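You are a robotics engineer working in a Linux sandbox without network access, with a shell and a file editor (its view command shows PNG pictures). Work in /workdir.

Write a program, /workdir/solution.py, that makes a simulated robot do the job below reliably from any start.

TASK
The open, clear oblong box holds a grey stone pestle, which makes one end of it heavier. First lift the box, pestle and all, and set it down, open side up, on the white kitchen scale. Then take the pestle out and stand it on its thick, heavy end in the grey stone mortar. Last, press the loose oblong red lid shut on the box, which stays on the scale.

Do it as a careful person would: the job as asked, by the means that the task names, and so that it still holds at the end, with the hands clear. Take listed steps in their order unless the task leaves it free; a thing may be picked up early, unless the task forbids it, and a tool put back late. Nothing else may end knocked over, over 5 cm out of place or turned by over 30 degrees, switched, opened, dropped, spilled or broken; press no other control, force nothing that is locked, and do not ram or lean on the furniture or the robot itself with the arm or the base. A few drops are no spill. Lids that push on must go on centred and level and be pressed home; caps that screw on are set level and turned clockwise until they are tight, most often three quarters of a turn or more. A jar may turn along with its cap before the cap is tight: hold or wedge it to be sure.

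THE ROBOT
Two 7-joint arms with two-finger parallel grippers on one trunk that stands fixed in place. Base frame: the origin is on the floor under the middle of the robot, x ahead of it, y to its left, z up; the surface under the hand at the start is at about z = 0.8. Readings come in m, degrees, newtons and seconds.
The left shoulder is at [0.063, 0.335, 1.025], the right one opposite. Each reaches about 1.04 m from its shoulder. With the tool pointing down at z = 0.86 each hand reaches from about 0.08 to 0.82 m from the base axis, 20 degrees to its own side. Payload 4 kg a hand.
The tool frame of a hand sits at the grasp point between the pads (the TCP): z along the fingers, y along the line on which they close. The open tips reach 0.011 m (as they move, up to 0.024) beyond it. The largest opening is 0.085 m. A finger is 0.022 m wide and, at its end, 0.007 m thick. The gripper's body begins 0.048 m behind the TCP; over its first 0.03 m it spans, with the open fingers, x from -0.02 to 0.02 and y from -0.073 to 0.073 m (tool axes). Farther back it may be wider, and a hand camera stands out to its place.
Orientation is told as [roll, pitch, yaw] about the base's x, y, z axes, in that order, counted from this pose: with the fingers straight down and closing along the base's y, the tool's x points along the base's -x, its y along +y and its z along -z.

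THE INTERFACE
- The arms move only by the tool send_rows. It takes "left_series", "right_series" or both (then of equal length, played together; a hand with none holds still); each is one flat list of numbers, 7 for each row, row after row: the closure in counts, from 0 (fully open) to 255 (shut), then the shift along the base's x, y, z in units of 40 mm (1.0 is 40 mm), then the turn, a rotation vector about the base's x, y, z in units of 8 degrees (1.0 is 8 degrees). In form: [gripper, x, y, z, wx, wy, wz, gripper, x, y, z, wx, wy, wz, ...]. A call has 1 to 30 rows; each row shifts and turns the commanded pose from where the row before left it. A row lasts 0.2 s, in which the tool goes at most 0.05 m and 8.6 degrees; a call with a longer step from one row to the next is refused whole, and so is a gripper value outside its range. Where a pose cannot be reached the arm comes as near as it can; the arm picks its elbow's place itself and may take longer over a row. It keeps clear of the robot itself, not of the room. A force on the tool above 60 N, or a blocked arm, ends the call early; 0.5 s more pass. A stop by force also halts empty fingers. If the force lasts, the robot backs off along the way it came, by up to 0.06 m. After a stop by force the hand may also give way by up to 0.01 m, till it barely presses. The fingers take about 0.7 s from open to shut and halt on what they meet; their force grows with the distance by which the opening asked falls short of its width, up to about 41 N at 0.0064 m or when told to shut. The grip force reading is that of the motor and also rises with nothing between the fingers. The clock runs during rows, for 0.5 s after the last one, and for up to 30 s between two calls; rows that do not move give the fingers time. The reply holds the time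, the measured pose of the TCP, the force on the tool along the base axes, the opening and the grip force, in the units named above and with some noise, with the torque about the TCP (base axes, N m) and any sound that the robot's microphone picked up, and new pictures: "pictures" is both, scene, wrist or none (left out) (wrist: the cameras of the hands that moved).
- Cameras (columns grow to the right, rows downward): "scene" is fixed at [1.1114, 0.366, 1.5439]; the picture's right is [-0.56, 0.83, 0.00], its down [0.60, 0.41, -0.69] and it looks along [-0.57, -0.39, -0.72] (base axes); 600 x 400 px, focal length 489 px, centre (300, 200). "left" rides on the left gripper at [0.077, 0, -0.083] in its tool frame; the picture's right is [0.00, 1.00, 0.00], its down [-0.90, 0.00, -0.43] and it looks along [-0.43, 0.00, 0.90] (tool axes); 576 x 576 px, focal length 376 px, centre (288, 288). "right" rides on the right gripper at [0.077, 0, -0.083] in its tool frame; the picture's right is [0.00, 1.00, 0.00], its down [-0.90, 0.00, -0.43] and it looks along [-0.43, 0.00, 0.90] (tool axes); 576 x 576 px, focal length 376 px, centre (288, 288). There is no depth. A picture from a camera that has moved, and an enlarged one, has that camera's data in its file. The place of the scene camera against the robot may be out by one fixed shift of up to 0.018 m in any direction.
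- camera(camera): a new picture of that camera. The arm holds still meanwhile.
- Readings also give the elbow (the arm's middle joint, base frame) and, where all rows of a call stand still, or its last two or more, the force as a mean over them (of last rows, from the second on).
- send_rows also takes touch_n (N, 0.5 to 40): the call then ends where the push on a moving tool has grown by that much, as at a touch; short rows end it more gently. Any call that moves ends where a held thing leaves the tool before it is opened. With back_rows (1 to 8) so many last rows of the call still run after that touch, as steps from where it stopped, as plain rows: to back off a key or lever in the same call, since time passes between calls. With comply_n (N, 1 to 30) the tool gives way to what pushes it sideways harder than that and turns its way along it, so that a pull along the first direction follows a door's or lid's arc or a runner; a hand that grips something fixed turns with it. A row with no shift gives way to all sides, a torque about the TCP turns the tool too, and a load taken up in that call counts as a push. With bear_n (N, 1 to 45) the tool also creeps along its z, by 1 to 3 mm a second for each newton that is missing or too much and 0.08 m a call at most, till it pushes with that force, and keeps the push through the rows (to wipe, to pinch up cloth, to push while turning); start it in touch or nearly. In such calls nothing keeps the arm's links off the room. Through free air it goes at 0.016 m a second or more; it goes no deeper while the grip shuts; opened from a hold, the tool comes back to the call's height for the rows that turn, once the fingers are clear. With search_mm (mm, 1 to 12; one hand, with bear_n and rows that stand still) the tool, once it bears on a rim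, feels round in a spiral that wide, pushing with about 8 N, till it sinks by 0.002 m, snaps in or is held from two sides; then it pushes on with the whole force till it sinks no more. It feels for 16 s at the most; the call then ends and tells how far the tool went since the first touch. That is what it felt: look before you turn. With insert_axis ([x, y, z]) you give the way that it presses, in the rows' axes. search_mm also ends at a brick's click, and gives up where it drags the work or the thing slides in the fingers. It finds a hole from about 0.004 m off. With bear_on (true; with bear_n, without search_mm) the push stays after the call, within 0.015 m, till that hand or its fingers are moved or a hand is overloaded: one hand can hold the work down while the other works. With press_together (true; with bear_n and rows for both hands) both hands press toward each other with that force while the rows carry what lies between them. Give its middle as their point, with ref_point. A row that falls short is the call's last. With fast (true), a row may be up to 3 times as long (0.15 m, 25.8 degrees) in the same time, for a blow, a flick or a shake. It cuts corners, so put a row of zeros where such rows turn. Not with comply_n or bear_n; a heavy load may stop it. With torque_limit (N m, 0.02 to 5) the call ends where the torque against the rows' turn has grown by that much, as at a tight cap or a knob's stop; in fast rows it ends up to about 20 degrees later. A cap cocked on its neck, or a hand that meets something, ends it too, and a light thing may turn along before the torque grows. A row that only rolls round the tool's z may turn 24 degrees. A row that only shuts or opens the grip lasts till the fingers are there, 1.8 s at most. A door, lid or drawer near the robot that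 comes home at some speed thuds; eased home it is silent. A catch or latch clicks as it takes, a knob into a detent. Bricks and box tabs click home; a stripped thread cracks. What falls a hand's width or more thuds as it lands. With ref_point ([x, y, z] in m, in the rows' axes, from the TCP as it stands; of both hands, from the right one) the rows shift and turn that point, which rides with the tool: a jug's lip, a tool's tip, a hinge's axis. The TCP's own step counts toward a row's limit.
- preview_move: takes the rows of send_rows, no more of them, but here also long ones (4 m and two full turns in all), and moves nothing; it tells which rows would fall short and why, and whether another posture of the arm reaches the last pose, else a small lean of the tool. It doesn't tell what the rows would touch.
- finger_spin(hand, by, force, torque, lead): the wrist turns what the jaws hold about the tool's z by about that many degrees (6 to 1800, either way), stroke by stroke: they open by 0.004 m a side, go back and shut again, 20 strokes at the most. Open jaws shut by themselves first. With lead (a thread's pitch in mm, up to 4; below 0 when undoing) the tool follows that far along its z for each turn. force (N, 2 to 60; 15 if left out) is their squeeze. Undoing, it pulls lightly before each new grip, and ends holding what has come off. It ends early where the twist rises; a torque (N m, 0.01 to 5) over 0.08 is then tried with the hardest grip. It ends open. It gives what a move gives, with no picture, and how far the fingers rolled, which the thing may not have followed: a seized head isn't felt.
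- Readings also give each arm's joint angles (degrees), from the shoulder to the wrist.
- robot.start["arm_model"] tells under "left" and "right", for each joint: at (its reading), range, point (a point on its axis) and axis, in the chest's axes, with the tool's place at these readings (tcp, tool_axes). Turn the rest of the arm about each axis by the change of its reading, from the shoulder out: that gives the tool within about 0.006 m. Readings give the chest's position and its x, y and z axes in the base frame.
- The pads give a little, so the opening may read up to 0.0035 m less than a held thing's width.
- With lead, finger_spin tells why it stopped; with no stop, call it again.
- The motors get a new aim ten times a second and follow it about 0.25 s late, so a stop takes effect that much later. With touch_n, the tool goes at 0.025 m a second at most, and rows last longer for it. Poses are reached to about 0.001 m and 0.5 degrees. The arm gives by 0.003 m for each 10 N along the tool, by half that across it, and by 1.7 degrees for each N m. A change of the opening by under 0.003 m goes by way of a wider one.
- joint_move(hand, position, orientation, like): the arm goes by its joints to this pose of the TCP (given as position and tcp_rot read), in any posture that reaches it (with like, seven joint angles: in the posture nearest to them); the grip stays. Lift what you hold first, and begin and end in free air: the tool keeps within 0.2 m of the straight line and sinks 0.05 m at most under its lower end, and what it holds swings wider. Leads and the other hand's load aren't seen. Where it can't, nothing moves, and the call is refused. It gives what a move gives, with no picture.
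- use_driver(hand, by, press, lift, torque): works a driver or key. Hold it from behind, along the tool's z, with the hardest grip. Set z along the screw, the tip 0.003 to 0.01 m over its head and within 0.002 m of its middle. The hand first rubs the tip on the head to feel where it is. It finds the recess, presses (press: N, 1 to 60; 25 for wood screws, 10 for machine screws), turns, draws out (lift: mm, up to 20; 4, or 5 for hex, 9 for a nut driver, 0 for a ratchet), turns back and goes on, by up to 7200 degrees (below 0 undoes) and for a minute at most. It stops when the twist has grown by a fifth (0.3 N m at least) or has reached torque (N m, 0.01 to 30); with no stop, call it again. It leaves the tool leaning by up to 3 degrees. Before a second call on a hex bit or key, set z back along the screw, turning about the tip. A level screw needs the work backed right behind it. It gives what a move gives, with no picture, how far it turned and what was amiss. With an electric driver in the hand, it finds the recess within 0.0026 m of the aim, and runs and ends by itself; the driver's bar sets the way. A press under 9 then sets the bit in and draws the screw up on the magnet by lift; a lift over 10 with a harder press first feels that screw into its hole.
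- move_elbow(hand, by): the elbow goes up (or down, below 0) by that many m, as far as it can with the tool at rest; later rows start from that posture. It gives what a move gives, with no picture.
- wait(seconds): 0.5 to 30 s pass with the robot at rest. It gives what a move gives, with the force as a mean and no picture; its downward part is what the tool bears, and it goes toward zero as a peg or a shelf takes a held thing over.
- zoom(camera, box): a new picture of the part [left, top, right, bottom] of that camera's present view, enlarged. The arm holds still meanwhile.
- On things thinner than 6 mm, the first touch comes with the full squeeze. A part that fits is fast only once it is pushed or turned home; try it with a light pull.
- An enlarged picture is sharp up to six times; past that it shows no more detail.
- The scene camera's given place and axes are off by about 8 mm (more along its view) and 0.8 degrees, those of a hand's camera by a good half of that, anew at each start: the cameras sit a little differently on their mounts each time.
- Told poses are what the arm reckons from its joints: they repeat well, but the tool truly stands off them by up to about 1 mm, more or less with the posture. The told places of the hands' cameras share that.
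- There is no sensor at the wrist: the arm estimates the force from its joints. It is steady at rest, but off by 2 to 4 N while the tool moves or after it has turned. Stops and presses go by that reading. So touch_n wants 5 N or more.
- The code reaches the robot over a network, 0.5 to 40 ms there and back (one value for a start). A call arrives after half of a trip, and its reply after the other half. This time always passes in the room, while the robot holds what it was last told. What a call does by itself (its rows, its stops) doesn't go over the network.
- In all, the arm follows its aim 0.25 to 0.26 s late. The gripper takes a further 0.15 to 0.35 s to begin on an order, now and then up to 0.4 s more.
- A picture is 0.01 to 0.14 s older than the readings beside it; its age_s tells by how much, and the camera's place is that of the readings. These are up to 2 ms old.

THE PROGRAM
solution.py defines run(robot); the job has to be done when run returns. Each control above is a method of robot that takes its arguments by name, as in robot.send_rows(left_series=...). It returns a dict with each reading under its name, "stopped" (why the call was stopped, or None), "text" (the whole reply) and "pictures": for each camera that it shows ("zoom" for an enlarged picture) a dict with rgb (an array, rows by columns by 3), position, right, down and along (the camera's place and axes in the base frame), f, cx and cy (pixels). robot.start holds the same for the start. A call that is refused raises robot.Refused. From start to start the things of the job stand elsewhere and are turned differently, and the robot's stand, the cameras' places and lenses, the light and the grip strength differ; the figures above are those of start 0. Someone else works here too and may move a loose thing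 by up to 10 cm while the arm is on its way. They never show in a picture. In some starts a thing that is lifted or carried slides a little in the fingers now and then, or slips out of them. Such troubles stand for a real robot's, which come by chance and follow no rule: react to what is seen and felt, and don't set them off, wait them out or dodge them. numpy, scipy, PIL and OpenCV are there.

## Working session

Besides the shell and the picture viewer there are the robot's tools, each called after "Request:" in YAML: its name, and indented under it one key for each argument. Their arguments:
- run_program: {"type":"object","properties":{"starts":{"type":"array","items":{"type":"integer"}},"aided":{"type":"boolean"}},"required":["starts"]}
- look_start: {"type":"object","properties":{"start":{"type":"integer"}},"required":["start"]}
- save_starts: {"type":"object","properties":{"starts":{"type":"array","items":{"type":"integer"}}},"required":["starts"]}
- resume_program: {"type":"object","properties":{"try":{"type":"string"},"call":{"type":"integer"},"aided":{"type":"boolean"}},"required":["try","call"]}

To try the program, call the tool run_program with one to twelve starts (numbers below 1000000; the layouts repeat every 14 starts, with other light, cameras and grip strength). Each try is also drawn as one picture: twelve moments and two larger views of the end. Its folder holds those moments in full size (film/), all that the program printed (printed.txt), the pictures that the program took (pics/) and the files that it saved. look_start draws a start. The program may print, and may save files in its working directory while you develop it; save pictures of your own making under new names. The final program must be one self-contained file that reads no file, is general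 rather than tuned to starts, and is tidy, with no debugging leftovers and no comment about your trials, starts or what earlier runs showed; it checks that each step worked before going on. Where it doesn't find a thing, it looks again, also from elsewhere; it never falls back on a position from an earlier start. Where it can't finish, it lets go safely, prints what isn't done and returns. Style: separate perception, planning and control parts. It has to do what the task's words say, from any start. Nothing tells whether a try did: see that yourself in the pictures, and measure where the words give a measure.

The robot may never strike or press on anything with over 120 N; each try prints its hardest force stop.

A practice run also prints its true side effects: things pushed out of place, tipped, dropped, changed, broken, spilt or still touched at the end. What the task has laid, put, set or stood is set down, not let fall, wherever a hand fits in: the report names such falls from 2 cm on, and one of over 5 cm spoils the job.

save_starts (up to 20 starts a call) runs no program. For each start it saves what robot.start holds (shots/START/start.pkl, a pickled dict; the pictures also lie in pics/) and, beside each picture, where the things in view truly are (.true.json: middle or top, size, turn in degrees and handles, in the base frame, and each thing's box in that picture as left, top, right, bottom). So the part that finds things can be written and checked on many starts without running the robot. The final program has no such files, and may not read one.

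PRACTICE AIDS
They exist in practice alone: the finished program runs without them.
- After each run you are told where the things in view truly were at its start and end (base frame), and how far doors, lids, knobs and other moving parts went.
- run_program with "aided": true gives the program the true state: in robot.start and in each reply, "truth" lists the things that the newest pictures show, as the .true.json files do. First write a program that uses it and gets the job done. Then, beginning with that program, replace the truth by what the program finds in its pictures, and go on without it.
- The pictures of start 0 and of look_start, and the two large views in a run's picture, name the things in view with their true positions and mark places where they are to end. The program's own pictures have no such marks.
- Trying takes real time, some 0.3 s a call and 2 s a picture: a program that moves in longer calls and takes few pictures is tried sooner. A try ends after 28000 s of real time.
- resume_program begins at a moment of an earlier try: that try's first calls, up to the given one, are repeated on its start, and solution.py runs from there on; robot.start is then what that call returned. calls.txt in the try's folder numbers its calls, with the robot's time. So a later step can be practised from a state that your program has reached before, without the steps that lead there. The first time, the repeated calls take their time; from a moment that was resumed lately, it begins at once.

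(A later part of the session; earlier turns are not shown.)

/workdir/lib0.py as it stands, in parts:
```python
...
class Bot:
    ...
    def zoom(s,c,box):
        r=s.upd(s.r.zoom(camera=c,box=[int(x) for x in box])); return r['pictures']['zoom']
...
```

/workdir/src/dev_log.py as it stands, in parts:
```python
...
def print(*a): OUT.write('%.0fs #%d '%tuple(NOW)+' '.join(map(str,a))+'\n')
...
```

```bash
cd /workdir && cat src/a_common.py && cat src/b1_views.py && cat src/b3_outlines.py
```

```text
"""Set the box on the scale, stand the pestle in the mortar, press the lid shut.

The parts: geometry; perception (from pictures to poses); planning (from poses to paths); control
(from paths to calls); looking (takes the pictures and keeps what they showed); the job's steps.

Lengths are in metres and angles in degrees. A pose is a 4 x 4 matrix in the base frame.
"""
from collections import namedtuple
from itertools import product

import cv2
import numpy as np
from scipy import ndimage
from scipy.optimize import least_squares
from scipy.spatial import KDTree
from scipy.spatial.transform import Rotation


class Trouble(Exception):
    """A step did not go as planned; the message says what was seen or felt."""


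# ======================================================================================
# Geometry
# ======================================================================================

UP = np.array([0.0, 0.0, 1.0])
TOOL_DOWN = np.diag([-1.0, 1.0, -1.0, 1.0])


def shift(x=0.0, y=0.0, z=0.0):
    pose = np.eye(4)
    pose[:3, 3] = x, y, z
    return pose


def spin(axis, degrees):
    pose = np.eye(4)
    pose[:3, :3] = Rotation.from_euler(axis, degrees, degrees=True).as_matrix()
    return pose


def twist(values):
    """The pose made of a shift and a rotation vector in radians."""
    pose = shift(*values[:3])
    pose[:3, :3] = Rotation.from_rotvec(values[3:]).as_matrix()
    return pose


def aim(heading, lean):
    """The tool pointing down but for a lean toward the heading, its camera behind."""
    return spin("z", heading) @ spin("y", -lean) @ TOOL_DOWN


def raised(pose, height):
    return shift(z=height) @ pose


def apply(pose, points):
    return np.asarray(points) @ pose[:3, :3].T + pose[:3, 3]


def unit(vector):
    return np.asarray(vector) / np.linalg.norm(vector, axis=-1, keepdims=True)


def bearing(vector):
    return np.degrees(np.arctan2(vector[1], vector[0]))


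def tilt(pose):
    return np.degrees(np.arccos(np.clip(pose[2, 2], -1, 1)))


def difference(start, end):
    """The shift and the rotation vector (degrees) from one pose to another, in base axes."""
    turn = Rotation.from_matrix(end[..., :3, :3] @ np.swapaxes(start[..., :3, :3], -1, -2))
    return end[..., :3, 3] - start[..., :3, 3], turn.as_rotvec(degrees=True)


def apart(start, end):
    """The distance and the angle between two poses."""
    return tuple(np.linalg.norm(part, axis=-1) for part in difference(start, end))


def between(start, end, share):
    """The pose that lies this share of the straight way from start to end."""
    offset, turn = difference(start, end)
    pose = start.copy()
    pose[..., :3, 3] += share * offset
    rotation = Rotation.from_rotvec(share * turn, degrees=True).as_matrix()
    pose[..., :3, :3] = rotation @ start[..., :3, :3]
    return pose


def level_gap(first, second):
    """How far apart two poses are, seen from above."""
    return np.linalg.norm(first[:2, 3] - second[:2, 3])


def levelled(pose, height):
    """The pose laid flat at that height."""
    return shift(*pose[:2, 3], height) @ spin("z", bearing(pose[:3, 0]))


def like(pose, other):
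    """Of the two poses of an oblong thing that look the same, the one nearer to the other."""
    return pose @ spin("z", 180 * (pose[:3, 0] @ other[:3, 0] < 0))


# ======================================================================================
# Perception
# ======================================================================================

class View:
    """A picture with the pose of its camera, corrected for how the camera sits on its mount.

    `clear` marks the pixels that fingers with the given opening do not hide.
    """

    def __init__(self, picture, mount=np.eye(4), opening=None):
        self.rgb = np.asarray(picture["rgb"], np.float32)
        self.told = shift(*picture["position"])
        axes = np.transpose([picture["right"], picture["down"], picture["along"]])
        self.told[:3, :3] = Rotation.from_matrix(axes).as_matrix()
        self.pose = self.told @ mount
        self.lens = np.array([[picture["f"], 0, picture["cx"] - 0.5],
                              [0, picture["f"], picture["cy"] - 0.5], [0, 0, 1]])
        rows, columns = np.indices(self.rgb.shape[:2])
        across = (columns - picture["cx"]) / picture["f"]
        down = (rows - picture["cy"]) / picture["f"]
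        self.clear = np.ones(rows.shape, bool)
        if opening is not None:
            self.clear = down < np.select([abs(across) < 3.5 * opening - 0.045, abs(across) < 0.48],
                                          [0.6, 0.06], 0.25)

    @property
    def grey(self):
        return self.rgb.mean(2)

    @property
    def to_rays(self):
        """Takes (column, row, 1) to the direction in which that pixel looks."""
        return self.pose[:3, :3] @ np.linalg.inv(self.lens)

    def project(self, points):
        image = apply(np.linalg.inv(self.pose), points) @ self.lens.T
        return image[..., :2] / np.maximum(image[..., 2:], 1e-3)

    def rays(self, pixels):
        return np.insert(pixels, 2, 1, axis=-1) @ self.to_rays.T

    def at_height(self, pixels, height):
        """The points at that height which these pixels show."""
        rays = self.rays(np.asarray(pixels, float))
        depth = (height - self.pose[2, 3]) / np.minimum(rays[..., 2], -1e-3)
        return self.pose[:3, 3] + rays * depth[..., None]

    def sample(self, image, points):
        """The image's values where the points show; zero outside of it."""
        pixels = self.project(points).astype(np.float32)
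        grid = pixels.reshape(-1, *pixels.shape[-2:])
        values = cv2.remap(image.astype(np.float32), grid, None, cv2.INTER_LINEAR)
        return values.reshape(pixels.shape[:-1] + image.shape[2:])


def level_grid(centre, reach, cell):
    """Points of a level square around the centre; the first index runs along x."""
    steps = np.arange(-round(reach / cell), round(reach / cell) + 1) * cell
    x, y = np.meshgrid(steps, steps, indexing="ij")
    return centre + np.dstack([x, y, 0 * x])


def blurred(image, sigma):
    return cv2.GaussianBlur(image.astype(np.float32), (0, 0), sigma)


def detail(grey):
    return blurred(grey, 0.7) - blurred(grey, 4)


def summit(before, peak, after):
    """Where the parabola through three neighbouring values peaks, from the middle one."""
    return np.clip(0.5 * (after - before) / np.maximum(2 * peak - before - after, 1e-6), -1, 1)


def counter_matches(first, second, grid, search, half=13):
    """Pairs of pixels that show the same speckles of the counter in two views."""
    tops = [detail(view.sample(view.grey, grid)) for view in (first, second)]
    seen = np.minimum(*(view.sample(view.clear, grid) for view in (first, second)))
    seen = ndimage.minimum_filter(seen, 2 * half + 9) > 0.99
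    edge = half + search
    pairs = []
    for i in range(edge, len(grid) - edge, 14):
        for j in range(edge, len(grid) - edge, 14):
            patch = tops[0][i - half:i + half + 1, j - half:j + half + 1]
            grain = np.median(abs(patch))
            if not seen[i, j] or grain < 1.5 or abs(patch).max() > 6 * grain:
                continue
            around = tops[1][i - edge:i + edge + 1, j - edge:j + edge + 1]
            score = cv2.matchTemplate(around, patch, cv2.TM_CCOEFF_NORMED)
            a, b = np.unravel_index(score.argmax(), score.shape)
            if score[a, b] > 0.65 and 0 < min(a, b) and max(a, b) < 2 * search:
                offset = [a - search + summit(*score[a - 1:a + 2, b]),
                          b - search + summit(*score[a, b - 1:b + 2]), 0]
                pairs.append([grid[i, j], grid[i, j] + offset * (grid[1, 1] - grid[0, 0])])
    pairs = np.reshape(pairs, (-1, 2, 3))
    return first.project(pairs[:, 0]), second.project(pairs[:, 1])


def calibrate(pictures, spot):
    """The hand camera's mount error and the counter's height, from views of it round a spot.

    The arm's told pose may be a little off in each view, which the fit allows for.
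    """
    views = [View(picture, opening=0) for picture in pictures]
    mount_spread, arm_spread = [0.004, 0.004, 0.007] + [0.008] * 3, [0.0005] * 3 + [0.0015] * 3
    spread = np.r_[0.02, mount_spread, arm_spread * len(views)]

    def adopt(values):
        for view, slip in zip(views, values[7:].reshape(-1, 6)):
            view.pose = view.told @ twist(values[1:7] + slip)
        return spot[2] + values[0]

    def misfit(values):
        height = adopt(values)
        gaps = [b.project(a.at_height(in_a, height)) - in_b for a, b, in_a, in_b in pairs]
        return np.r_[np.arcsinh(np.vstack(gaps).ravel() / 0.3), values / spread]

    values = np.zeros(len(spread))
    for search in (32, 6):
        grid = level_grid(np.r_[spot[:2], adopt(values)], 0.28, 0.001)
        pairs = [(a, b, *counter_matches(a, b, grid, search))
                 for i, a in enumerate(views) for b in views[:i]]
        if sum(len(pair[2]) > 15 for pair in pairs) < len(views):
            raise Trouble("too little of the counter shows to check the hand camera")
        values = least_squares(misfit, values, x_scale=spread, ftol=1e-5, max_nfev=25).x
    if np.median(abs(misfit(values))) > 1:
        raise Trouble("the hand camera's views of the counter disagree")
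    return twist(values[1:7]), adopt(values)


def align(first, second, spot):
    """Corrects the second view's pose a little, till both agree on the counter round the spot.

    Gives the pixels of the first view where they do.
    """
    in_first, in_second = counter_matches(first, second, level_grid(spot, 0.28, 0.001), 6)
    if len(in_first) < 15:
        raise Trouble("too little of the counter shows to judge depth")
    points, told = first.at_height(in_first, spot[2]), second.pose
    spread = np.array([0.0002] * 3 + [0.0003] * 3)

    def misfit(values):
        second.pose = told @ twist(values)
        gaps = second.project(points) - in_second
        return np.r_[np.arcsinh(gaps.ravel() / 0.3), values / spread]

    misfit(least_squares(misfit, np.zeros(6), x_scale=spread).x)
    return in_first


def oblong(length, width, corner, height=0.0):
    """Points round a level rectangle with rounded corners, counterclockwise."""
    angles = np.radians(np.add.outer([0, 90, 180, 270], np.linspace(0, 90, 8))).ravel()
    signs = np.repeat([[1, 1], [-1, 1], [-1, -1], [1, -1]], 8, axis=0)
    flat = signs * (np.array([length, width]) / 2 - corner)
    return np.c_[flat + corner * np.c_[np.cos(angles), np.sin(angles)], np.full(32, height)]


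# Each thing's frame lies in the middle of its top, with x along its length.
LID = np.vstack([oblong(0.164, 0.0915, 0.0265), oblong(0.17, 0.0975, 0.0295, -0.0033),
                 oblong(0.17, 0.0975, 0.0295, -0.018), oblong(0.1712, 0.048, 0.001, -0.008)])
LID_HEIGHT, LID_SKIRT, LID_RECESS, LID_ON_RIM = 0.027, 0.018, 0.004, 0.0085
SCALE = np.vstack([oblong(0.218, 0.168, 0.016), oblong(0.218, 0.168, 0.016, -0.005)])
SCALE_HEIGHT = 0.018
RIM = oblong(0.162, 0.09, 0.025)
BOX_HEIGHT = 0.0607
LEVEL, UPRIGHT, FREE = [0, 1, 5], [0, 1, 2, 5], [0, 1, 2, 3, 4, 5]    # how a fit may move


def outlines(view, field, level):
    """The outline of each patch where the field exceeds the level, as far as it can be seen."""
    zoom = 3
    mask = cv2.resize(field.astype(np.float32), None, fx=zoom, fy=zoom) > level
    mask = cv2.morphologyEx(mask.astype(np.uint8), cv2.MORPH_OPEN, np.ones((7, 7)))
    visible = ndimage.binary_erosion(view.clear, iterations=2)
    for contour in cv2.findContours(mask, cv2.RETR_EXTERNAL, cv2.CHAIN_APPROX_NONE)[0]:
        contour = contour[visible[contour[..., 1] // zoom, contour[..., 0] // zoom]]
        if len(contour) > 50 * zoom:
            yield (contour[::len(contour) // 300 + 1] + 0.5) / zoom - 0.5


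def fit_outlines(sightings, solid, pose, freedom):
    """Moves a convex solid till its silhouette lies on the outline in each (view, outline).

    Gives its pose, the share of the outlines that fit, and the share of the silhouette they cover.
    """
    def moved(values):
        return pose @ twist(np.bincount(freedom, values, 6))

    def gaps(values, view, outline):
        pixels = view.project(apply(moved(values), solid))
        hull = pixels[cv2.convexHull(np.float32(pixels), returnPoints=False)[:, 0]]
        edges = np.roll(hull, -1, axis=0) - hull
        lengths = np.linalg.norm(edges, axis=1) + 1e-9
        normals = edges[:, ::-1] * [1, -1] / lengths[:, None]
        step = np.median(np.linalg.norm(np.diff(outline, axis=0), axis=1))
        misses = (outline @ normals.T - (hull * normals).sum(1)).max(1)
        return misses, np.mean(misses < 2), step * (abs(misses) < 2).sum() / lengths.sum()

    values = np.zeros(len(freedom))
    for softness in (4, 0.5):
        values = least_squares(lambda v: np.hstack([gaps(v, *one)[0] for one in sightings]), values,
                               loss="cauchy", f_scale=softness, x_scale="jac", max_nfev=25).x
    return moved(values), *np.mean([gaps(values, *one)[1:] for one in sightings], axis=0)


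def best_patch(view, field, levels, solid, height, freedom):
    """The pose of the solid and the outline of the patch that fits it best, or None."""
    size = np.ptp(solid[:, :2], axis=0)
    best, quality = None, 0.7
    for level in levels:
        for outline in outlines(view, field, level):
            flat = view.at_height(outline, height)[:, :2]
            centre, sides, angle = cv2.minAreaRect(np.float32(flat))
            ratio = np.sort(sides)[::-1] / size
            if ratio.min() > 0.65 and ratio.max() < 1.7:
                pose = shift(*centre, height) @ spin("z", angle + 90 * (sides[0] < sides[1]))
                pose, fitting, covered = fit_outlines([(view, outline)], solid, pose, freedom)
                if min(fitting ** 2, covered) > quality and abs(pose[2, 3] - height) < 0.08:
                    best, quality = (pose, outline), min(fitting ** 2, covered)
        if quality > 0.9:
            break
    return best


def redness(view):
    """How red each pixel is, with the red things in view at about 1."""
    excess = view.rgb[..., 0] - view.rgb[..., 1:].mean(2)
    red = view.rgb[..., 1:].max(2) < 0.55 * view.rgb[..., 0]
    return excess / (np.percentile(excess[red], 70) if red.sum() > 200 else np.inf)


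def find_lid(views, height):
    """The lid's pose, with its top at about that height and at any tilt, or None."""
    patches = [(view, best_patch(view, redness(view), (0.45, 0.33, 0.6), LID, height, FREE))
               for view in views]
    sightings = [(view, patch[1]) for view, patch in patches if patch]
    fits = [fit_outlines(sightings, LID, patch[0], FREE) for _, patch in patches if patch]
    return max(fits, key=lambda fit: fit[2])[0] if fits else None


def follow_lid(view, guess):
    """The lid's pose close to the guess, from as much of it as shows, or None."""
    for freedom in (LEVEL, UPRIGHT):
        fits = [fit_outlines([(view, outline)], LID, guess, freedom)
                for outline in outlines(view, redness(view), 0.45)]
        fits = [(covered, pose) for pose, fitting, covered in fits
                if fitting > 0.8 and covered > 0.08 and apart(pose, guess)[0] < 0.02]
        if fits:
            return max(fits, key=lambda fit: fit[0])[1]
    return None


def find_scale(views, counter):
    """The scale's pose, with x pointing away from its display, or None."""
    for view in views:
        white = view.rgb.min(2)
        levels = np.percentile(white[view.clear], 98) * np.array([0.7, 0.8, 0.6, 0.5])
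        patch = best_patch(view, white, levels, SCALE, counter + SCALE_HEIGHT, UPRIGHT)
        if patch:
            pose = raised(patch[0], counter + SCALE_HEIGHT - patch[0][2, 3])
            strip = level_grid([0.085, 0, 0], 0.065, 0.001)[53:78]
            ends = [view.sample(white, apply(patch[0], strip * [way, way, 1])) for way in (1, -1)]
            marks = [np.mean(end < 0.85 * np.percentile(end, 90)) for end in ends]
            return pose @ spin("z", 180 * (marks[0] > marks[1]))
    return None
```

Request:
run_program:
  starts: [314,315,316,317,318,319,320]
  aided: false

```text
start 314: the program ran to its end; ended at 334 s after 194 calls; force stops 0; side effects: none; picture: runs/051_start314/film.png
truly, at the start (base frame, m): food box middle [0.682, 0.19, 0.83], turned -139.0 degrees; kitchen scale pan top [0.557, -0.02, 0.818], turned -135.0 degrees; pestle middle [0.682, 0.188, 0.843], turned -130.0 degrees; tongs middle [0.382, -0.149, 0.815], turned -43.0 degrees; kitchen scale tare button middle [0.445, 0.015, 0.819], slid to -0.0 (shut 0.0, open 0.002); kitchen scale middle [0.544, -0.007, 0.809], turned -135.0 degrees; soup spoon middle [0.569, -0.23, 0.809], turned -131.0 degrees; bean tub lid middle [0.746, -0.201, 0.897], turned -135.0 degrees; leaf shred middle [0.759, 0.354, 0.801]; bean tub middle [0.746, -0.201, 0.85], turned -135.0 degrees; leaf shred middle [0.765, 0.345, 0.801]; steel mixing bowl middle [0.658, -0.375, 0.845], turned -135.0 degrees
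truly, at the end (base frame, m): food box middle [0.563, -0.015, 0.848], turned 106.0 degrees; kitchen scale pan top [0.557, -0.02, 0.818], turned -135.0 degrees; pestle middle [0.905, -0.133, 0.899], turned -37.0 degrees; bean tub lid middle [0.746, -0.201, 0.897], turned -135.0 degrees; bean tub middle [0.746, -0.201, 0.85], turned -135.0 degrees; mortar middle [0.912, -0.14, 0.845], turned 31.0 degrees; starch tub lid middle [0.863, -0.297, 0.897], turned -135.0 degrees; lid middle [0.563, -0.015, 0.877], turned -74.0 degrees; starch tub middle [0.863, -0.297, 0.85], turned -135.0 degrees; kitchen scale middle [0.545, -0.007, 0.809], turned -135.0 degrees; steel mixing bowl middle [0.658, -0.375, 0.845], turned -135.0 degrees; soup spoon middle [0.569, -0.23, 0.809], turned -131.0 degrees; kitchen scale tare button middle [0.445, 0.015, 0.819], slid to -0.0 (shut 0.0, open 0.002)
truly, parts that move: kitchen scale tare button slides from 0 (shut) to 2 (open) mm: -0 at the start, -0 to -0 on the way, -0 at the end
The job is done.

start 315: the program ran to its end; ended at 1029 s after 474 calls; force stops 0; side effects: food box tipped; scale was pushed out of place; picture: runs/051_start315/film.png
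truly, at the start (base frame, m): food box middle [0.717, 0.225, 0.83], turned -139.0 degrees; kitchen scale pan top [0.593, 0.016, 0.818], turned -135.0 degrees; pestle middle [0.717, 0.224, 0.843], turned -130.0 degrees; mortar top [0.977, 0.023, 0.824], turned 165.0 degrees; tongs middle [0.417, -0.114, 0.815], turned -43.0 degrees; kitchen scale tare button middle [0.48, 0.05, 0.819], slid to -0.0 (shut 0.0, open 0.002); soup spoon middle [0.605, -0.194, 0.809], turned -131.0 degrees; kitchen scale middle [0.58, 0.028, 0.809], turned -135.0 degrees; bean tub lid middle [0.781, -0.166, 0.897], turned -135.0 degrees; steel mixing bowl middle [0.693, -0.339, 0.845], turned -135.0 degrees; bean tub middle [0.781, -0.166, 0.85], turned -135.0 degrees
truly, at the end (base frame, m): food box middle [0.611, 0.038, 0.894], turned -124.0 degrees; kitchen scale pan top [0.567, -0.028, 0.818], turned -134.0 degrees; pestle middle [0.607, 0.025, 0.895], turned -97.0 degrees; mortar top [0.977, 0.023, 0.824], turned 165.0 degrees; kitchen scale tare button middle [0.454, 0.004, 0.819], slid to -0.0 (shut 0.0, open 0.002); kitchen scale middle [0.554, -0.016, 0.809], turned -134.0 degrees; tongs middle [0.417, -0.114, 0.815], turned -43.0 degrees
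truly, parts that move: kitchen scale tare button slides from 0 (shut) to 2 (open) mm: -0 at the start, -0 to -0 on the way, -0 at the end
box_onto_scale: the box does not show clearly
box_onto_scale: the box does not show clearly
box_onto_scale: the box does not show clearly
box_onto_scale: the box does not show clearly
box_onto_scale: the box does not show clearly
box_onto_scale: the box does not show clearly
Not done: setting the box on the scale; standing the pestle in the mortar; pressing the lid shut on the box; seeing that the pestle still stands

start 316: the program ran to its end; ended at 326 s after 186 calls; force stops 0; side effects: none; picture: runs/051_start316/film.png
truly, at the start (base frame, m): food box middle [0.682, 0.26, 0.83], turned -139.0 degrees; kitchen scale pan top [0.557, 0.051, 0.818], turned -135.0 degrees; pestle middle [0.682, 0.259, 0.843], turned -130.0 degrees; mortar top [0.993, -0.139, 0.824], turned 175.0 degrees; tongs middle [0.382, -0.078, 0.815], turned -43.0 degrees; kitchen scale tare button middle [0.445, 0.086, 0.819], slid to -0.0 (shut 0.0, open 0.002); kitchen scale middle [0.544, 0.064, 0.809], turned -135.0 degrees; soup spoon middle [0.569, -0.159, 0.809], turned -131.0 degrees; bean tub lid middle [0.746, -0.131, 0.897], turned -135.0 degrees; bean tub middle [0.746, -0.131, 0.85], turned -135.0 degrees; steel mixing bowl middle [0.658, -0.304, 0.845], turned -135.0 degrees
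truly, at the end (base frame, m): food box middle [0.562, 0.045, 0.848], turned 76.0 degrees; pestle middle [0.986, -0.137, 0.899], turned -27.0 degrees; mortar top [0.993, -0.139, 0.824], turned 175.0 degrees; bean tub lid middle [0.746, -0.131, 0.897], turned -135.0 degrees; starch tub lid middle [0.863, -0.226, 0.897], turned -135.0 degrees; bean tub middle [0.746, -0.131, 0.85], turned -135.0 degrees; starch tub middle [0.863, -0.226, 0.85], turned -135.0 degrees; mortar middle [0.993, -0.139, 0.845], turned 175.0 degrees; steel mixing bowl middle [0.658, -0.304, 0.845], turned -135.0 degrees; lid middle [0.562, 0.045, 0.877], turned -104.0 degrees; soup spoon middle [0.569, -0.159, 0.809], turned -131.0 degrees; kitchen scale middle [0.545, 0.064, 0.809], turned -135.0 degrees
truly, parts that move: kitchen scale tare button slides from 0 (shut) to 2 (open) mm: -0 at the start, -0 to -0 on the way, -0 at the end
The job is done.

start 317: the program ran to its end; ended at 316 s after 181 calls; force stops 0; side effects: none; picture: runs/051_start317/film.png
truly, at the start (base frame, m): food box middle [0.682, 0.19, 0.83], turned -139.0 degrees; kitchen scale pan top [0.557, -0.02, 0.818], turned -135.0 degrees; pestle middle [0.682, 0.188, 0.843], turned -130.0 degrees; mortar top [0.915, -0.048, 0.824], turned -45.0 degrees; tongs middle [0.382, -0.149, 0.815], turned -43.0 degrees; kitchen scale tare button middle [0.445, 0.015, 0.819], slid to -0.0 (shut 0.0, open 0.002); kitchen scale middle [0.544, -0.007, 0.809], turned -135.0 degrees; soup spoon middle [0.569, -0.23, 0.809], turned -131.0 degrees; bean tub lid middle [0.746, -0.202, 0.897], turned -135.0 degrees; leaf shred middle [0.759, 0.354, 0.801]; leaf shred middle [0.765, 0.345, 0.801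]; bean tub middle [0.746, -0.202, 0.85], turned -135.0 degrees; steel mixing bowl middle [0.658, -0.375, 0.845], turned -135.0 degrees
truly, at the end (base frame, m): food box middle [0.561, -0.024, 0.848], turned 105.0 degrees; pestle middle [0.906, -0.043, 0.899], turned -26.0 degrees; mortar top [0.915, -0.048, 0.824], turned -45.0 degrees; bean tub lid middle [0.746, -0.202, 0.897], turned -135.0 degrees; bean tub middle [0.746, -0.202, 0.85], turned -135.0 degrees; lid middle [0.561, -0.024, 0.877], turned -75.0 degrees; mortar middle [0.915, -0.048, 0.845], turned -45.0 degrees; starch tub lid middle [0.863, -0.297, 0.897], turned -135.0 degrees; kitchen scale middle [0.545, -0.007, 0.809], turned -135.0 degrees; starch tub middle [0.863, -0.297, 0.85], turned -135.0 degrees; soup spoon middle [0.569, -0.23, 0.809], turned -131.0 degrees; steel mixing bowl middle [0.658, -0.375, 0.845], turned -135.0 degrees; kitchen scale tare button middle [0.445, 0.015, 0.819], slid to -0.0 (shut 0.0, open 0.002); glass paste bowl middle [0.923, 0.257, 0.832], turned -135.0 degrees; bean paste lump middle [0.955, 0.24, 0.812]; tongs middle [0.382, -0.149, 0.815], turned -43.0 degrees
truly, parts that move: kitchen scale tare button slides from 0 (shut) to 2 (open) mm: -0 at the start, -0 to -0 on the way, -0 at the end
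The job is done.

start 318: the program ran to its end; ended at 316 s after 184 calls; force stops 0; side effects: none; picture: runs/051_start318/film.png
truly, at the start (base frame, m): food box middle [0.647, 0.225, 0.83], turned -139.0 degrees; kitchen scale pan top [0.522, 0.016, 0.818], turned -135.0 degrees; pestle middle [0.646, 0.224, 0.843], turned -130.0 degrees; mortar top [0.928, -0.119, 0.824], turned 24.0 degrees; tongs middle [0.347, -0.114, 0.815], turned -43.0 degrees; kitchen scale tare button middle [0.409, 0.05, 0.819], slid to -0.0 (shut 0.0, open 0.002); kitchen scale middle [0.509, 0.028, 0.809], turned -135.0 degrees; soup spoon middle [0.534, -0.194, 0.809], turned -131.0 degrees; bean tub lid middle [0.711, -0.166, 0.897], turned -135.0 degrees
truly, at the end (base frame, m): food box middle [0.513, 0.01, 0.848], turned -44.0 degrees; kitchen scale pan top [0.522, 0.016, 0.818], turned -135.0 degrees; pestle middle [0.918, -0.117, 0.899], turned -16.0 degrees; mortar top [0.928, -0.119, 0.824], turned 24.0 degrees; bean tub lid middle [0.711, -0.166, 0.897], turned -135.0 degrees; bean tub middle [0.711, -0.166, 0.85], turned -135.0 degrees; mortar middle [0.928, -0.119, 0.845], turned 24.0 degrees; starch tub lid middle [0.827, -0.261, 0.897], turned -135.0 degrees; starch tub middle [0.827, -0.261, 0.85], turned -135.0 degrees; lid middle [0.513, 0.01, 0.877], turned 136.0 degrees; kitchen scale middle [0.509, 0.028, 0.809], turned -135.0 degrees; glass paste bowl middle [0.888, 0.293, 0.832], turned -135.0 degrees; steel mixing bowl middle [0.622, -0.339, 0.845], turned -135.0 degrees; soup spoon middle [0.534, -0.194, 0.809], turned -131.0 degrees
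truly, parts that move: kitchen scale tare button slides from 0 (shut) to 2 (open) mm: -0 at the start, -0 to -0 on the way, -0 at the end
The job is done.

start 319: the program ran to its end; ended at 281 s after 175 calls; force stops 0; side effects: none; picture: runs/051_start319/film.png
truly, at the start (base frame, m): food box middle [0.398, 0.616, 0.83], turned -94.0 degrees; kitchen scale pan top [0.458, 0.38, 0.818], turned -90.0 degrees; pestle middle [0.399, 0.615, 0.843], turned -85.0 degrees; tongs middle [0.426, 0.165, 0.815], turned 2.0 degrees; lid middle [0.57, 0.6, 0.818], turned -90.0 degrees; kitchen scale middle [0.44, 0.38, 0.809], turned -90.0 degrees; bean tub lid middle [0.72, 0.385, 0.897], turned -90.0 degrees; glass paste bowl middle [0.521, 0.834, 0.832], turned -90.0 degrees; leaf shred middle [0.347, 0.785, 0.801]; kitchen scale tare button middle [0.354, 0.325, 0.819], slid to -0.0 (shut 0.0, open 0.002); leaf shred middle [0.337, 0.787, 0.801]; soup spoon middle [0.615, 0.24, 0.809], turned -86.0 degrees; bean paste lump middle [0.556, 0.845, 0.812]; bean tub middle [0.72, 0.385, 0.85], turned -90.0 degrees; bean paste lump middle [0.522, 0.862, 0.811]; mortar middle [0.838, 0.596, 0.845], turned 176.0 degrees
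truly, at the end (base frame, m): food box middle [0.455, 0.382, 0.848], turned 90.0 degrees; pestle middle [0.829, 0.602, 0.899], turned -37.0 degrees; mortar top [0.838, 0.596, 0.824], turned 176.0 degrees; bean tub lid middle [0.72, 0.385, 0.897], turned -90.0 degrees; bean tub middle [0.72, 0.385, 0.85], turned -90.0 degrees; mortar middle [0.838, 0.596, 0.845], turned 176.0 degrees; starch tub lid middle [0.87, 0.4, 0.897], turned -90.0 degrees; starch tub middle [0.87, 0.4, 0.85], turned -90.0 degrees; lid middle [0.455, 0.382, 0.877], turned -90.0 degrees; kitchen scale middle [0.44, 0.38, 0.809], turned -90.0 degrees; steel mixing bowl middle [0.78, 0.2, 0.845], turned -90.0 degrees; soup spoon middle [0.615, 0.24, 0.809], turned -86.0 degrees; glass paste bowl middle [0.521, 0.834, 0.832], turned -90.0 degrees; bean paste lump middle [0.522, 0.862, 0.811]
truly, parts that move: kitchen scale tare button slides from 0 (shut) to 2 (open) mm: -0 at the start, -0 to -0 on the way, -0 at the end
The job is done.

start 320: the program ran to its end; ended at 312 s after 180 calls; force stops 0; side effects: none; picture: runs/051_start320/film.png
truly, at the start (base frame, m): food box middle [0.647, 0.225, 0.83], turned -139.0 degrees; kitchen scale pan top [0.522, 0.016, 0.818], turned -135.0 degrees; pestle middle [0.646, 0.224, 0.843], turned -130.0 degrees; mortar top [0.91, -0.085, 0.824], turned 157.0 degrees; tongs middle [0.347, -0.114, 0.815], turned -43.0 degrees; soup spoon middle [0.534, -0.194, 0.809], turned -131.0 degrees; kitchen scale tare button middle [0.409, 0.05, 0.819], slid to -0.0 (shut 0.0, open 0.002); kitchen scale middle [0.509, 0.028, 0.809], turned -135.0 degrees; bean tub lid middle [0.711, -0.166, 0.897], turned -135.0 degrees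; steel mixing bowl middle [0.622, -0.339, 0.845], turned -135.0 degrees; bean tub middle [0.711, -0.166, 0.85], turned -135.0 degrees; leaf shred middle [0.724, 0.39, 0.801]; leaf shred middle [0.73, 0.381, 0.801]; starch tub lid middle [0.827, -0.261, 0.897], turned -135.0 degrees; lid middle [0.757, 0.092, 0.818], turned -135.0 degrees
truly, at the end (base frame, m): food box middle [0.524, 0.011, 0.848], turned 105.0 degrees; pestle middle [0.9, -0.083, 0.899], turned -29.0 degrees; mortar top [0.91, -0.085, 0.824], turned 157.0 degrees; bean tub lid middle [0.711, -0.166, 0.897], turned -135.0 degrees; bean tub middle [0.711, -0.166, 0.85], turned -135.0 degrees; starch tub lid middle [0.827, -0.261, 0.897], turned -135.0 degrees; mortar middle [0.91, -0.085, 0.845], turned 157.0 degrees; starch tub middle [0.827, -0.261, 0.85], turned -135.0 degrees; lid middle [0.524, 0.011, 0.879], turned -75.0 degrees; steel mixing bowl middle [0.622, -0.339, 0.845], turned -135.0 degrees; soup spoon middle [0.534, -0.194, 0.809], turned -131.0 degrees; kitchen scale middle [0.509, 0.028, 0.809], turned -135.0 degrees; kitchen scale tare button middle [0.409, 0.05, 0.819], slid to -0.0 (shut 0.0, open 0.002)
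truly, parts that move: kitchen scale tare button slides from 0 (shut) to 2 (open) mm: -0 at the start, -0 to -0 on the way, -0 at the end
The job is done.
```

View /workdir/runs/051_start315/film.png

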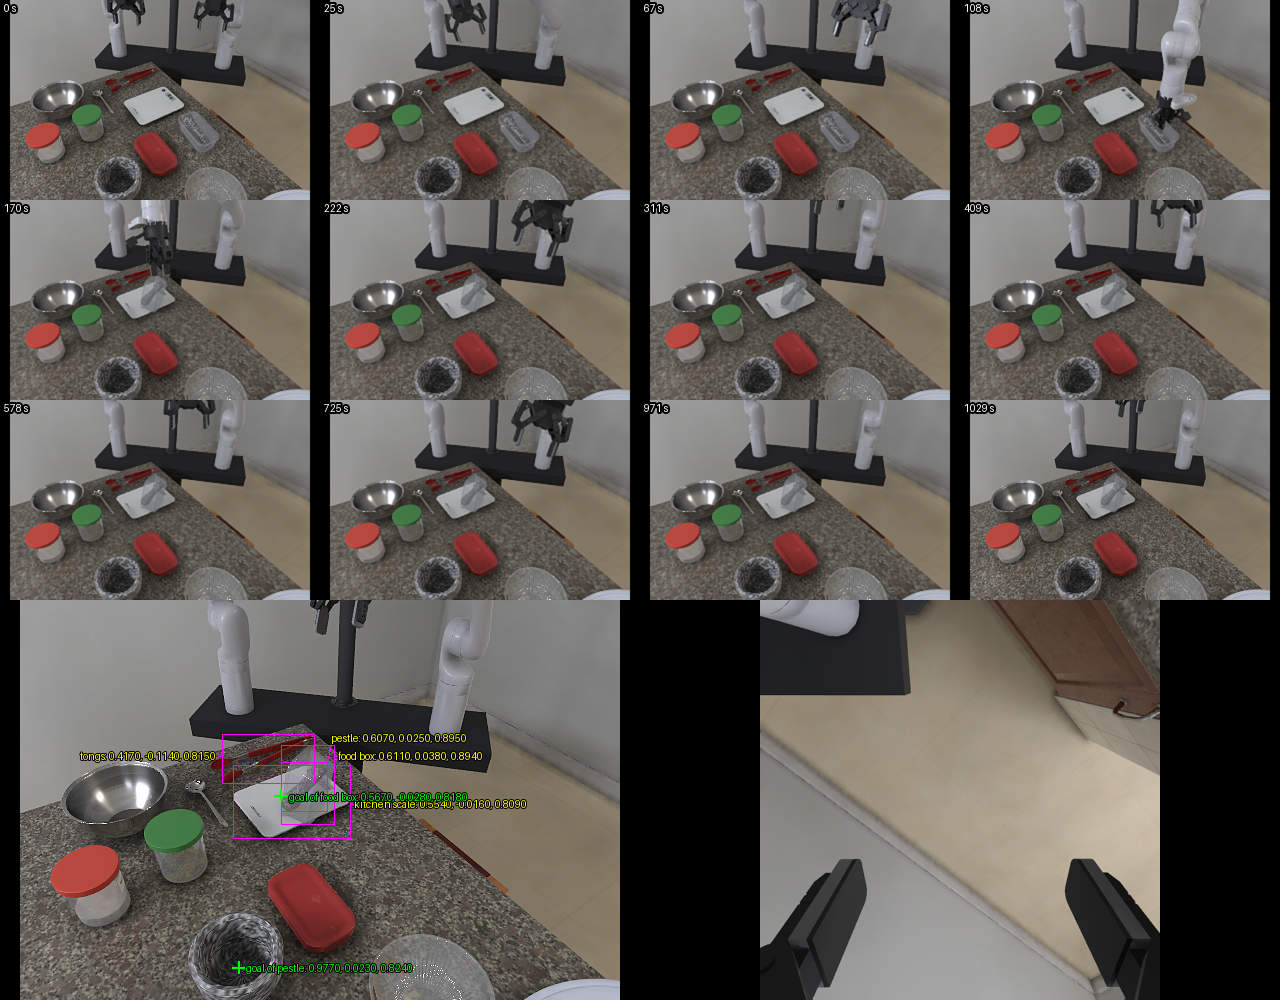

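```bash
cd /workdir; ls runs/051_start315 runs/051_start315/film; ls runs/051_start315/pics | head -60; sed -n 1,110p runs/051_start315/calls.txt | cut -c1-220
```

```text
runs/051_start315:
calls.txt
film
film.png
pics
printed.txt
solution.py

runs/051_start315/film:
00_0s.png
01_25s.png
02_67s.png
03_108s.png
04_170s.png
05_222s.png
06_311s.png
07_409s.png
08_578s.png
09_725s.png
10_971s.png
11_1029s.png
000_left.json
000_left.png
000_right.json
000_right.png
000_scene.json
000_scene.png
001_scene.json
001_scene.png
010_left.json
010_left.png
014_left.json
014_left.png
017_left.json
017_left.png
021_left.json
021_left.png
025_left.json
025_left.png
028_left.json
028_left.png
032_left.json
032_left.png
035_left.json
035_left.png
039_left.json
039_left.png
042_left.json
042_left.png
046_left.json
046_left.png
049_left.json
049_left.png
053_left.json
053_left.png
056_left.json
056_left.png
060_left.json
060_left.png
063_left.json
063_left.png
067_left.json
067_left.png
070_left.json
070_left.png
074_left.json
074_left.png
090_left.json
090_left.png
093_left.json
093_left.png
097_left.json
097_left.png
100_left.json
100_left.png
104_left.json
104_left.png
107_left.json
107_left.png
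111_left.json
111_left.png
1 0.1 s camera
2 4.7 s joint_move
3 12.1 s joint_move
4 19.4 s joint_move
5 20.1 s send_rows
6 20.8 s send_rows
7 21.9 s wait
8 21.9 s camera
9 24.2 s send_rows
10 25.2 s wait
11 25.2 s camera
12 27.3 s send_rows
13 28.3 s wait
14 28.3 s camera
15 30.7 s send_rows
16 31.7 s wait
17 31.7 s camera
18 36.2 s joint_move
19 37.2 s wait
20 37.2 s camera
21 38.2 s send_rows
22 39.2 s wait
23 39.2 s camera
24 44.0 s joint_move
25 45.0 s wait
26 45.0 s camera
27 46.1 s send_rows
28 47.1 s wait
29 47.1 s camera
30 51.2 s joint_move
31 52.2 s wait
32 52.2 s camera
33 53.7 s send_rows
34 54.7 s wait
35 54.8 s camera
36 58.5 s joint_move
37 59.5 s wait
38 59.5 s camera
39 60.6 s send_rows
40 61.7 s wait
41 61.7 s camera
42 67.2 s joint_move
43 68.3 s wait
44 68.3 s camera
45 69.2 s send_rows
46 70.2 s wait
47 70.3 s camera
48 80.2 s joint_move
49 81.2 s wait
50 81.2 s camera
51 82.2 s send_rows
52 83.2 s wait
53 83.2 s camera
54 89.8 s joint_move
55 90.8 s wait
56 90.8 s camera
57 91.8 s send_rows
58 92.8 s wait
59 92.8 s camera
60 99.5 s joint_move
61 100.5 s wait
62 100.5 s camera
63 102.7 s send_rows
64 104.2 s send_rows
65 107.5 s send_rows
66 108.6 s send_rows
67 110.1 s send_rows
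68 112.6 s send_rows
69 114.0 s send_rows
70 116.0 s send_rows
71 118.2 s send_rows
72 122.4 s joint_move
73 123.9 s send_rows
74 124.9 s wait
75 124.9 s camera
76 125.9 s send_rows
77 126.9 s wait
78 126.9 s camera
79 134.8 s joint_move
80 135.8 s wait
81 135.9 s camera
82 136.8 s send_rows
83 137.8 s wait
84 137.9 s camera
85 146.2 s joint_move
86 147.3 s wait
87 147.3 s camera
88 148.2 s send_rows
89 149.2 s wait
90 149.3 s camera
91 154.7 s joint_move
92 155.7 s wait
93 155.7 s camera
94 157.0 s send_rows
95 158.1 s wait
96 158.1 s camera
97 169.9 s joint_move
98 171.0 s wait
99 171.0 s camera
100 171.9 s send_rows
101 173.0 s wait
102 173.0 s camera
103 179.2 s send_rows
104 181.3 s joint_move
105 182.3 s wait
106 182.3 s camera
107 183.7 s send_rows
108 184.7 s wait
109 184.7 s camera
110 195.2 s joint_move
```

```bash
cd /workdir && cat mont.py; cat src/dev_log.py; cat rep.sh; ls runs/051_start315/pics | sed -n 60,70p
```

```text
import sys
from PIL import Image, ImageDraw
def mont(files,out,cols=3,w=500):
    ims=[Image.open(f).convert('RGB') for f in files]
    ims=[i.resize((w,int(i.height*w/i.width)),Image.LANCZOS) for i in ims]
    h=max(i.height for i in ims); rows=(len(ims)+cols-1)//cols
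    M=Image.new('RGB',(cols*w,rows*h))
    for k,(i,f) in enumerate(zip(ims,files)):
        ImageDraw.Draw(i).text((3,3),'/'.join(f.split('/')[-3:]),fill=(255,255,0))
        M.paste(i,((k%cols)*w,(k//cols)*h))
    M.save(out)
if __name__=='__main__':
    mont(sys.argv[4:],sys.argv[1],int(sys.argv[2]),int(sys.argv[3]))


import builtins, io, pickle, time, traceback
np.set_printoptions(linewidth=200, precision=4, suppress=True)
OUT=io.StringIO(); LOG=[]; TRUTH={}; NOW=[0,0]
def print(*a): OUT.write('%.0fs #%d '%tuple(NOW)+' '.join(map(str,a))+'\n')
_call=Link.call
def call(self,name,**a):
    r=_call(self,name,**a); NOW[0]=self.readings['time']; NOW[1]+=1
    for t in r.get('truth') or []: TRUTH[t['name']]=t
    if r.get('stopped'): print('   stop',name,r['stopped'][11:100])
    return r
Link.call=call
def TT(n):
    t=TRUTH.get({'box':'food box','scale':'kitchen scale pan'}.get(n,n))
    if not t: return None
    if n=='box': return shift(*t['centre'])@spin('z',t['yaw'])@shift(z=0.0305)
    if n=='lid': return shift(*t['centre'])@spin('z',t['yaw'])@shift(z=0.0088)
    if n=='pestle': return shift(*t['centre'])@spin('z',t['yaw'])@spin('y',-t['tilt'])
    if n=='mortar': return shift(*(t.get('top') or t['centre'])[:2],0.89)
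    if n=='scale': return shift(*t['top'])@spin('z',t['yaw']+90)@shift(-0.018)
def show(n,P):
    if P is None: return f'{n} NONE'
    s=f'{n} {P[:3,3]} yaw {bearing(P[:3,0]):.1f} tilt {tilt(P):.1f}'; T=TT(n)
    if T is not None: s+=f'  err {((P[:3,3]-T[:3,3])*1e3).round(1)} {(bearing(P[:3,0])-bearing(T[:3,0])+90)%180-90:.1f} true tilt {TRUTH.get({"box":"food box"}.get(n,n),{}).get("tilt")}'
    return s
_picture=Hand.picture
def picture(self):
    p=_picture(self); q=dict(p); q['rgb']=cv2.imencode('.png',p['rgb'])[1]
    LOG.append(dict(n=NOW[1],side=self.side,pic=q,truth=dict(TRUTH),pose=self.pose,width=self.width,mount=self.mount)); return p
Hand.picture=picture
def wrap(owner,name,after):
    f=owner[name] if isinstance(owner,dict) else getattr(owner,name)
    def g(*a,**k):
        t0=time.process_time(); r=f(*a,**k); after(r,time.process_time()-t0,*a); return r
    g.__name__=name
    owner.__setitem__(name,g) if isinstance(owner,dict) else setattr(owner,name,g)
G=globals()
wrap(Workplace,'recognise',lambda r,t,s,n,sight,hint,reach:print('see',show(n,r),'far' if reach>0.2 else '','(%.1fs)'%t))
wrap(G,'calibrate',lambda r,t,*a:print('calibrate',(r[0][:3,3]*1e3).round(1),Rotation.from_matrix(r[0][:3,:3]).as_rotvec(degrees=True).round(2),round(r[1],4),'(%.1fs)'%t))
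wrap(G,'follow_lid',lambda r,t,*a:print('follow',show('lid',r)))
wrap(G,'find_box',lambda r,t,v,h,reach,s:reach<0.05 and print('recheck',show('box',r)))
wrap(G,'best_route',lambda r,t,h,p,*a:print('  route',r.hand.side,'%d/%d cost %.2f (%.1fs)'%(r.index,len(p),r.cost,t)))
wrap(Hand,"feel",lambda r,t,h,p,f,*a:print('  feel',f,r,((h.pose[:3,3]-np.reshape(p,(-1,4,4))[-1][:3,3])*1e3).round(1),'F',h.reading('wrist_force')))
wrap(Hand,'press',lambda r,t,h,f:print('  press',np.round(r,4)))
def state(r,t,*a):
    l,b=TRUTH.get('lid'),TRUTH.get('food box')
    if l and b: print('   truth lid',l['centre'],l['yaw'],l['tilt'],'box',b['centre'],b['yaw'],b['tilt'])
wrap(Job,'carry_lid',state)
wrap(Hand,'grip',lambda r,t,h,o:o==0 and print('  shut',h.width))
def lag(what):
    def after(r,t,h,*a):
        d,an=difference(h.aimed,h.pose)
        if np.linalg.norm(d)>0.004 or np.linalg.norm(an)>2: print('  lag',what,h.side,(d*1e3).round(0),an.round(0),'at',h.aimed[:3,3],'q',h.posture,'want',a[0] if what=='hop' else '')
    return after
wrap(Hand,'hop',lag('hop')); wrap(Hand,'follow',lag('follow'))
for n in ('box_onto_scale','pestle_into_mortar','lid_onto_box','shut_box','nudge'): wrap(Job,n,lambda r,t,*a,n=n:print('STEP',n,r))
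_run=run
def run(robot):
    for t in robot.start.get('truth') or []: TRUTH[t['name']]=t
    try: _run(robot)
    except Exception: traceback.print_exc(file=OUT); builtins.print('CRASH')
    pickle.dump(LOG,open('log.pkl','wb')); open('out.txt','w').write(OUT.getvalue()); builtins.print(OUT.getvalue().splitlines()[-1])
#!/bin/sh
# brief report of runs: ./rep.sh 031 [from-pattern]
for d in runs/$1*; do echo == $d; grep -v 'route\|STEP .* False\|STEP lid_onto\|force on the tool changed' $d/out.txt | sed 's/true tilt/tt/; s/the commanded pose.*//; s/(\([0-9.]*\)s)//; s/  */ /g' | cut -c1-150 | awk -v p="${2:-STEP pestle_into_mortar True}" '$0~p{f=1} f||/: |stop|NONE|lag hop/' | head -${3:-45}; done
111_left.png
114_left.json
114_left.png
118_left.json
118_left.png
121_left.json
121_left.png
126_left.json
126_left.png
129_left.json
129_left.png
```

```bash
cd /workdir && python3 mont.py tmp/m.png 3 520 runs/051_start315/film/03_108s.png runs/051_start315/film/04_170s.png runs/051_start315/film/05_222s.png runs/051_start315/pics/074_left.png runs/051_start315/pics/090_left.png runs/051_start315/pics/093_left.png
```

```text
(no output)
```

View /workdir/tmp/m.png

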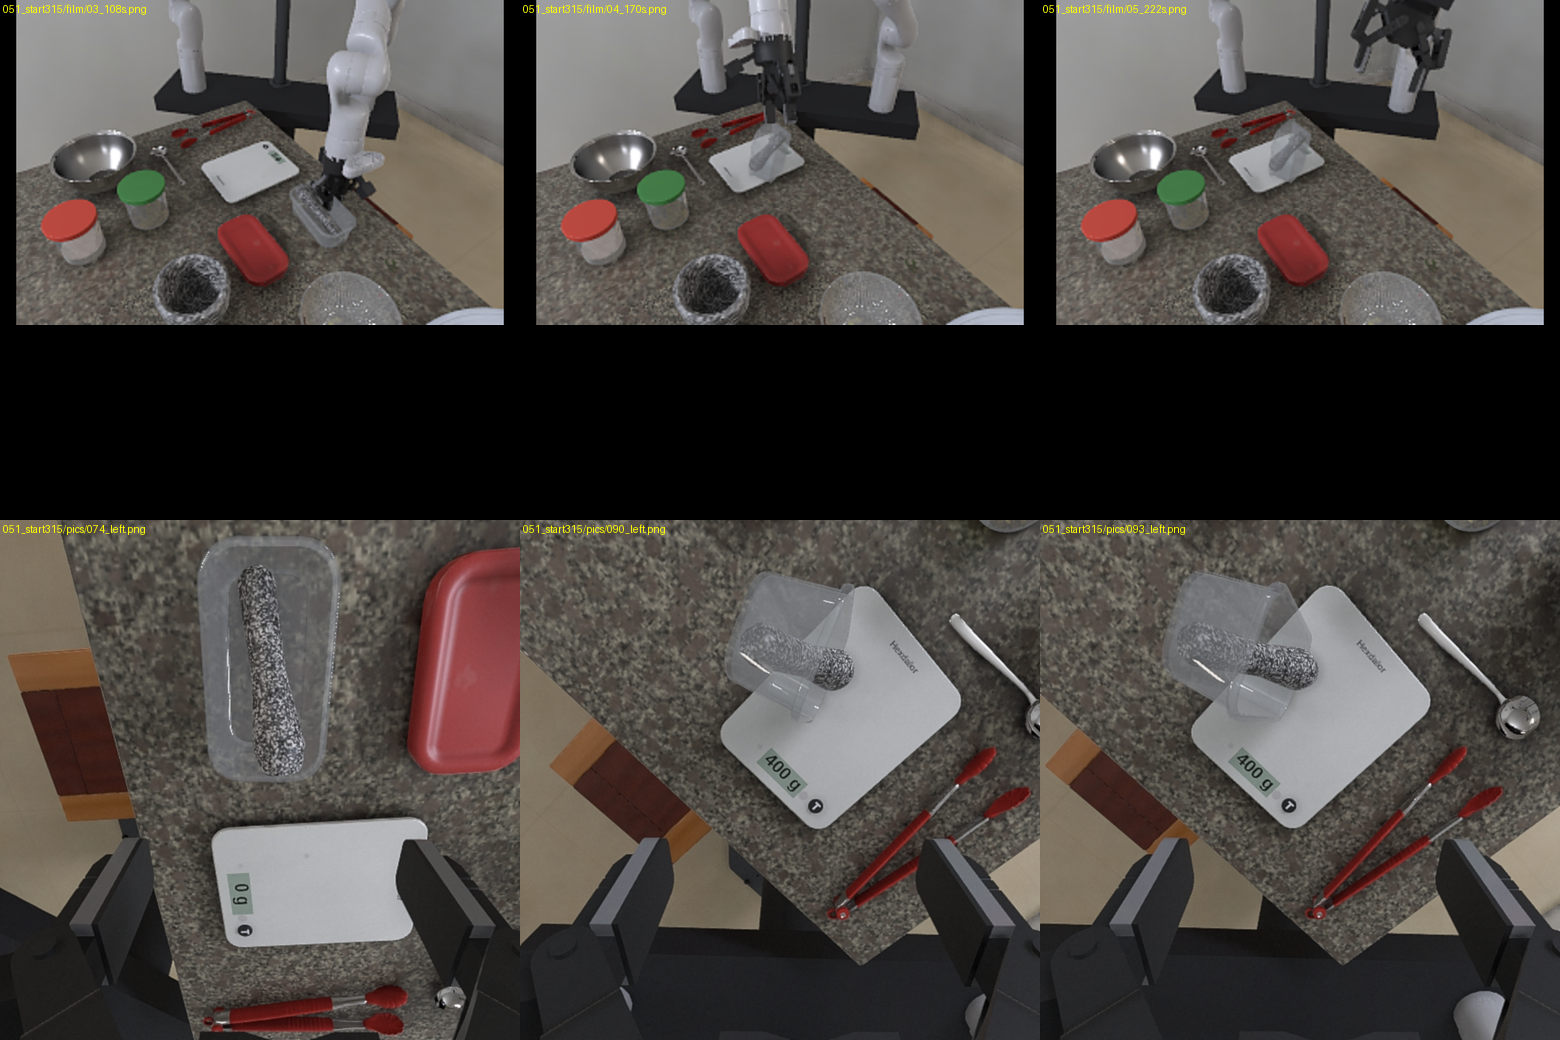

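```bash
cd /workdir && cat > src/dev_t.py <<'EOF'


def run(robot):
    s = robot.start
    print(s["text"][:900])
    r = robot.camera(camera="scene")
    for t in r.get("truth") or []:
        if t["name"] in ("food box", "pestle", "kitchen scale"): print(t["name"], t.get("centre"), t.get("yaw"), t.get("tilt"))
    r = robot.camera(camera="left")
    r = robot.zoom(camera="scene", box=[220, 120, 460, 320])
    r = robot.wait(seconds=0.6)
    print(r["text"][:700])
EOF
./build.sh src/dev_t.py; cat build.sh; cat src/dev_model.py | head -30
```

```text
1608 solution.py
#!/bin/sh
cd /workdir; cat src/a_common.py src/b[0-9]*.py src/c_planning.py src/c2_paths.py src/d_control.py src/e[0-9]*.py "$@" > solution.py; python3 -m py_compile solution.py; wc -l solution.py

MODEL={'arm_model': {'left': {'at': [28.89, 28.11, 58.75, 81.82, -23.93, 83.34, -150.38], 'range': [[-175.0, 175.0], [-126.0, 126.0], [-175.0, 175.0], [2.0, 145.0], [-175.0, 175.0], [-117.0, 117.0], [-175.0, 175.0]], 'point': [[0.06, 0.33, -0.1284], [0.0626, 0.3347, 0.0], [0.1525, 0.2924, 0.1856], [0.2419, 0.2393, 0.3686], [0.4246, 0.3361, 0.3417], [0.5162, 0.3878, 0.3294], [0.5162, 0.3877, 0.1619]], 'axis': [[0.0, 0.0, -1.0], [0.4832, 0.8755, 0.0], [0.4125, -0.2277, 0.882], [-0.4096, 0.8185, 0.4028], [0.8641, 0.4897, -0.1165], [-0.4931, 0.87, 0.0], [-0.0004, -0.0002, -1.0]], 'slides': [False, False, False, False, False, False, False], 'tcp': [0.5161, 0.3876, 0.0199], 'tool_axes': [[-1.0, 0.0013, 0.0004], [0.0013, 1.0, -0.0002], [-0.0004, -0.0002, -1.0]]}, 'right': {'at': [19.1, 21.97, -18.54, 78.54, 6.81, 80.53, 142.48], 'range': [[-175.0, 175.0], [-126.0, 126.0], [-175.0, 175.0], [2.0, 145.0], [-175.0, 175.0], [-117.0, 117.0], [-175.0, 175.0]], 'point': [[0.06, -0.33, -0.1284], [0.0618, -0.3351, 0.0], [0.1382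, -0.3154, 0.1951], [0.2088, -0.2845, 0.391], [0.3682, -0.1542, 0.3577], [0.451, -0.0904, 0.3404], [0.4508, -0.0899, 0.173]], 'axis': [[0.0, 0.0, 1.0], [-0.3272, 0.9449, 0.0], [-0.3535, -0.1224, -0.9274], [-0.589, 0.7994, 0.119], [-0.7825, -0.6008, 0.1633], [-0.6088, 0.7934, 0.0019], [0.0001, -0.0023, 1.0]], 'slides': [False, False, False, False, False, False, False], 'tcp': [0.4508, -0.0895, 0.0309], 'tool_axes': [[-1.0, 0.0003, 0.0001], [0.0003, 1.0, 0.0023], [-0.0001, 0.0023, -1.0]]}}, 'chest position': [-0.0, -0.0, 1.0248], 'chest axes': [[1.0, 0.0002, 0.0], [-0.0002, 1.0, 0.0], [0.0, 0.0, 1.0]]}
```

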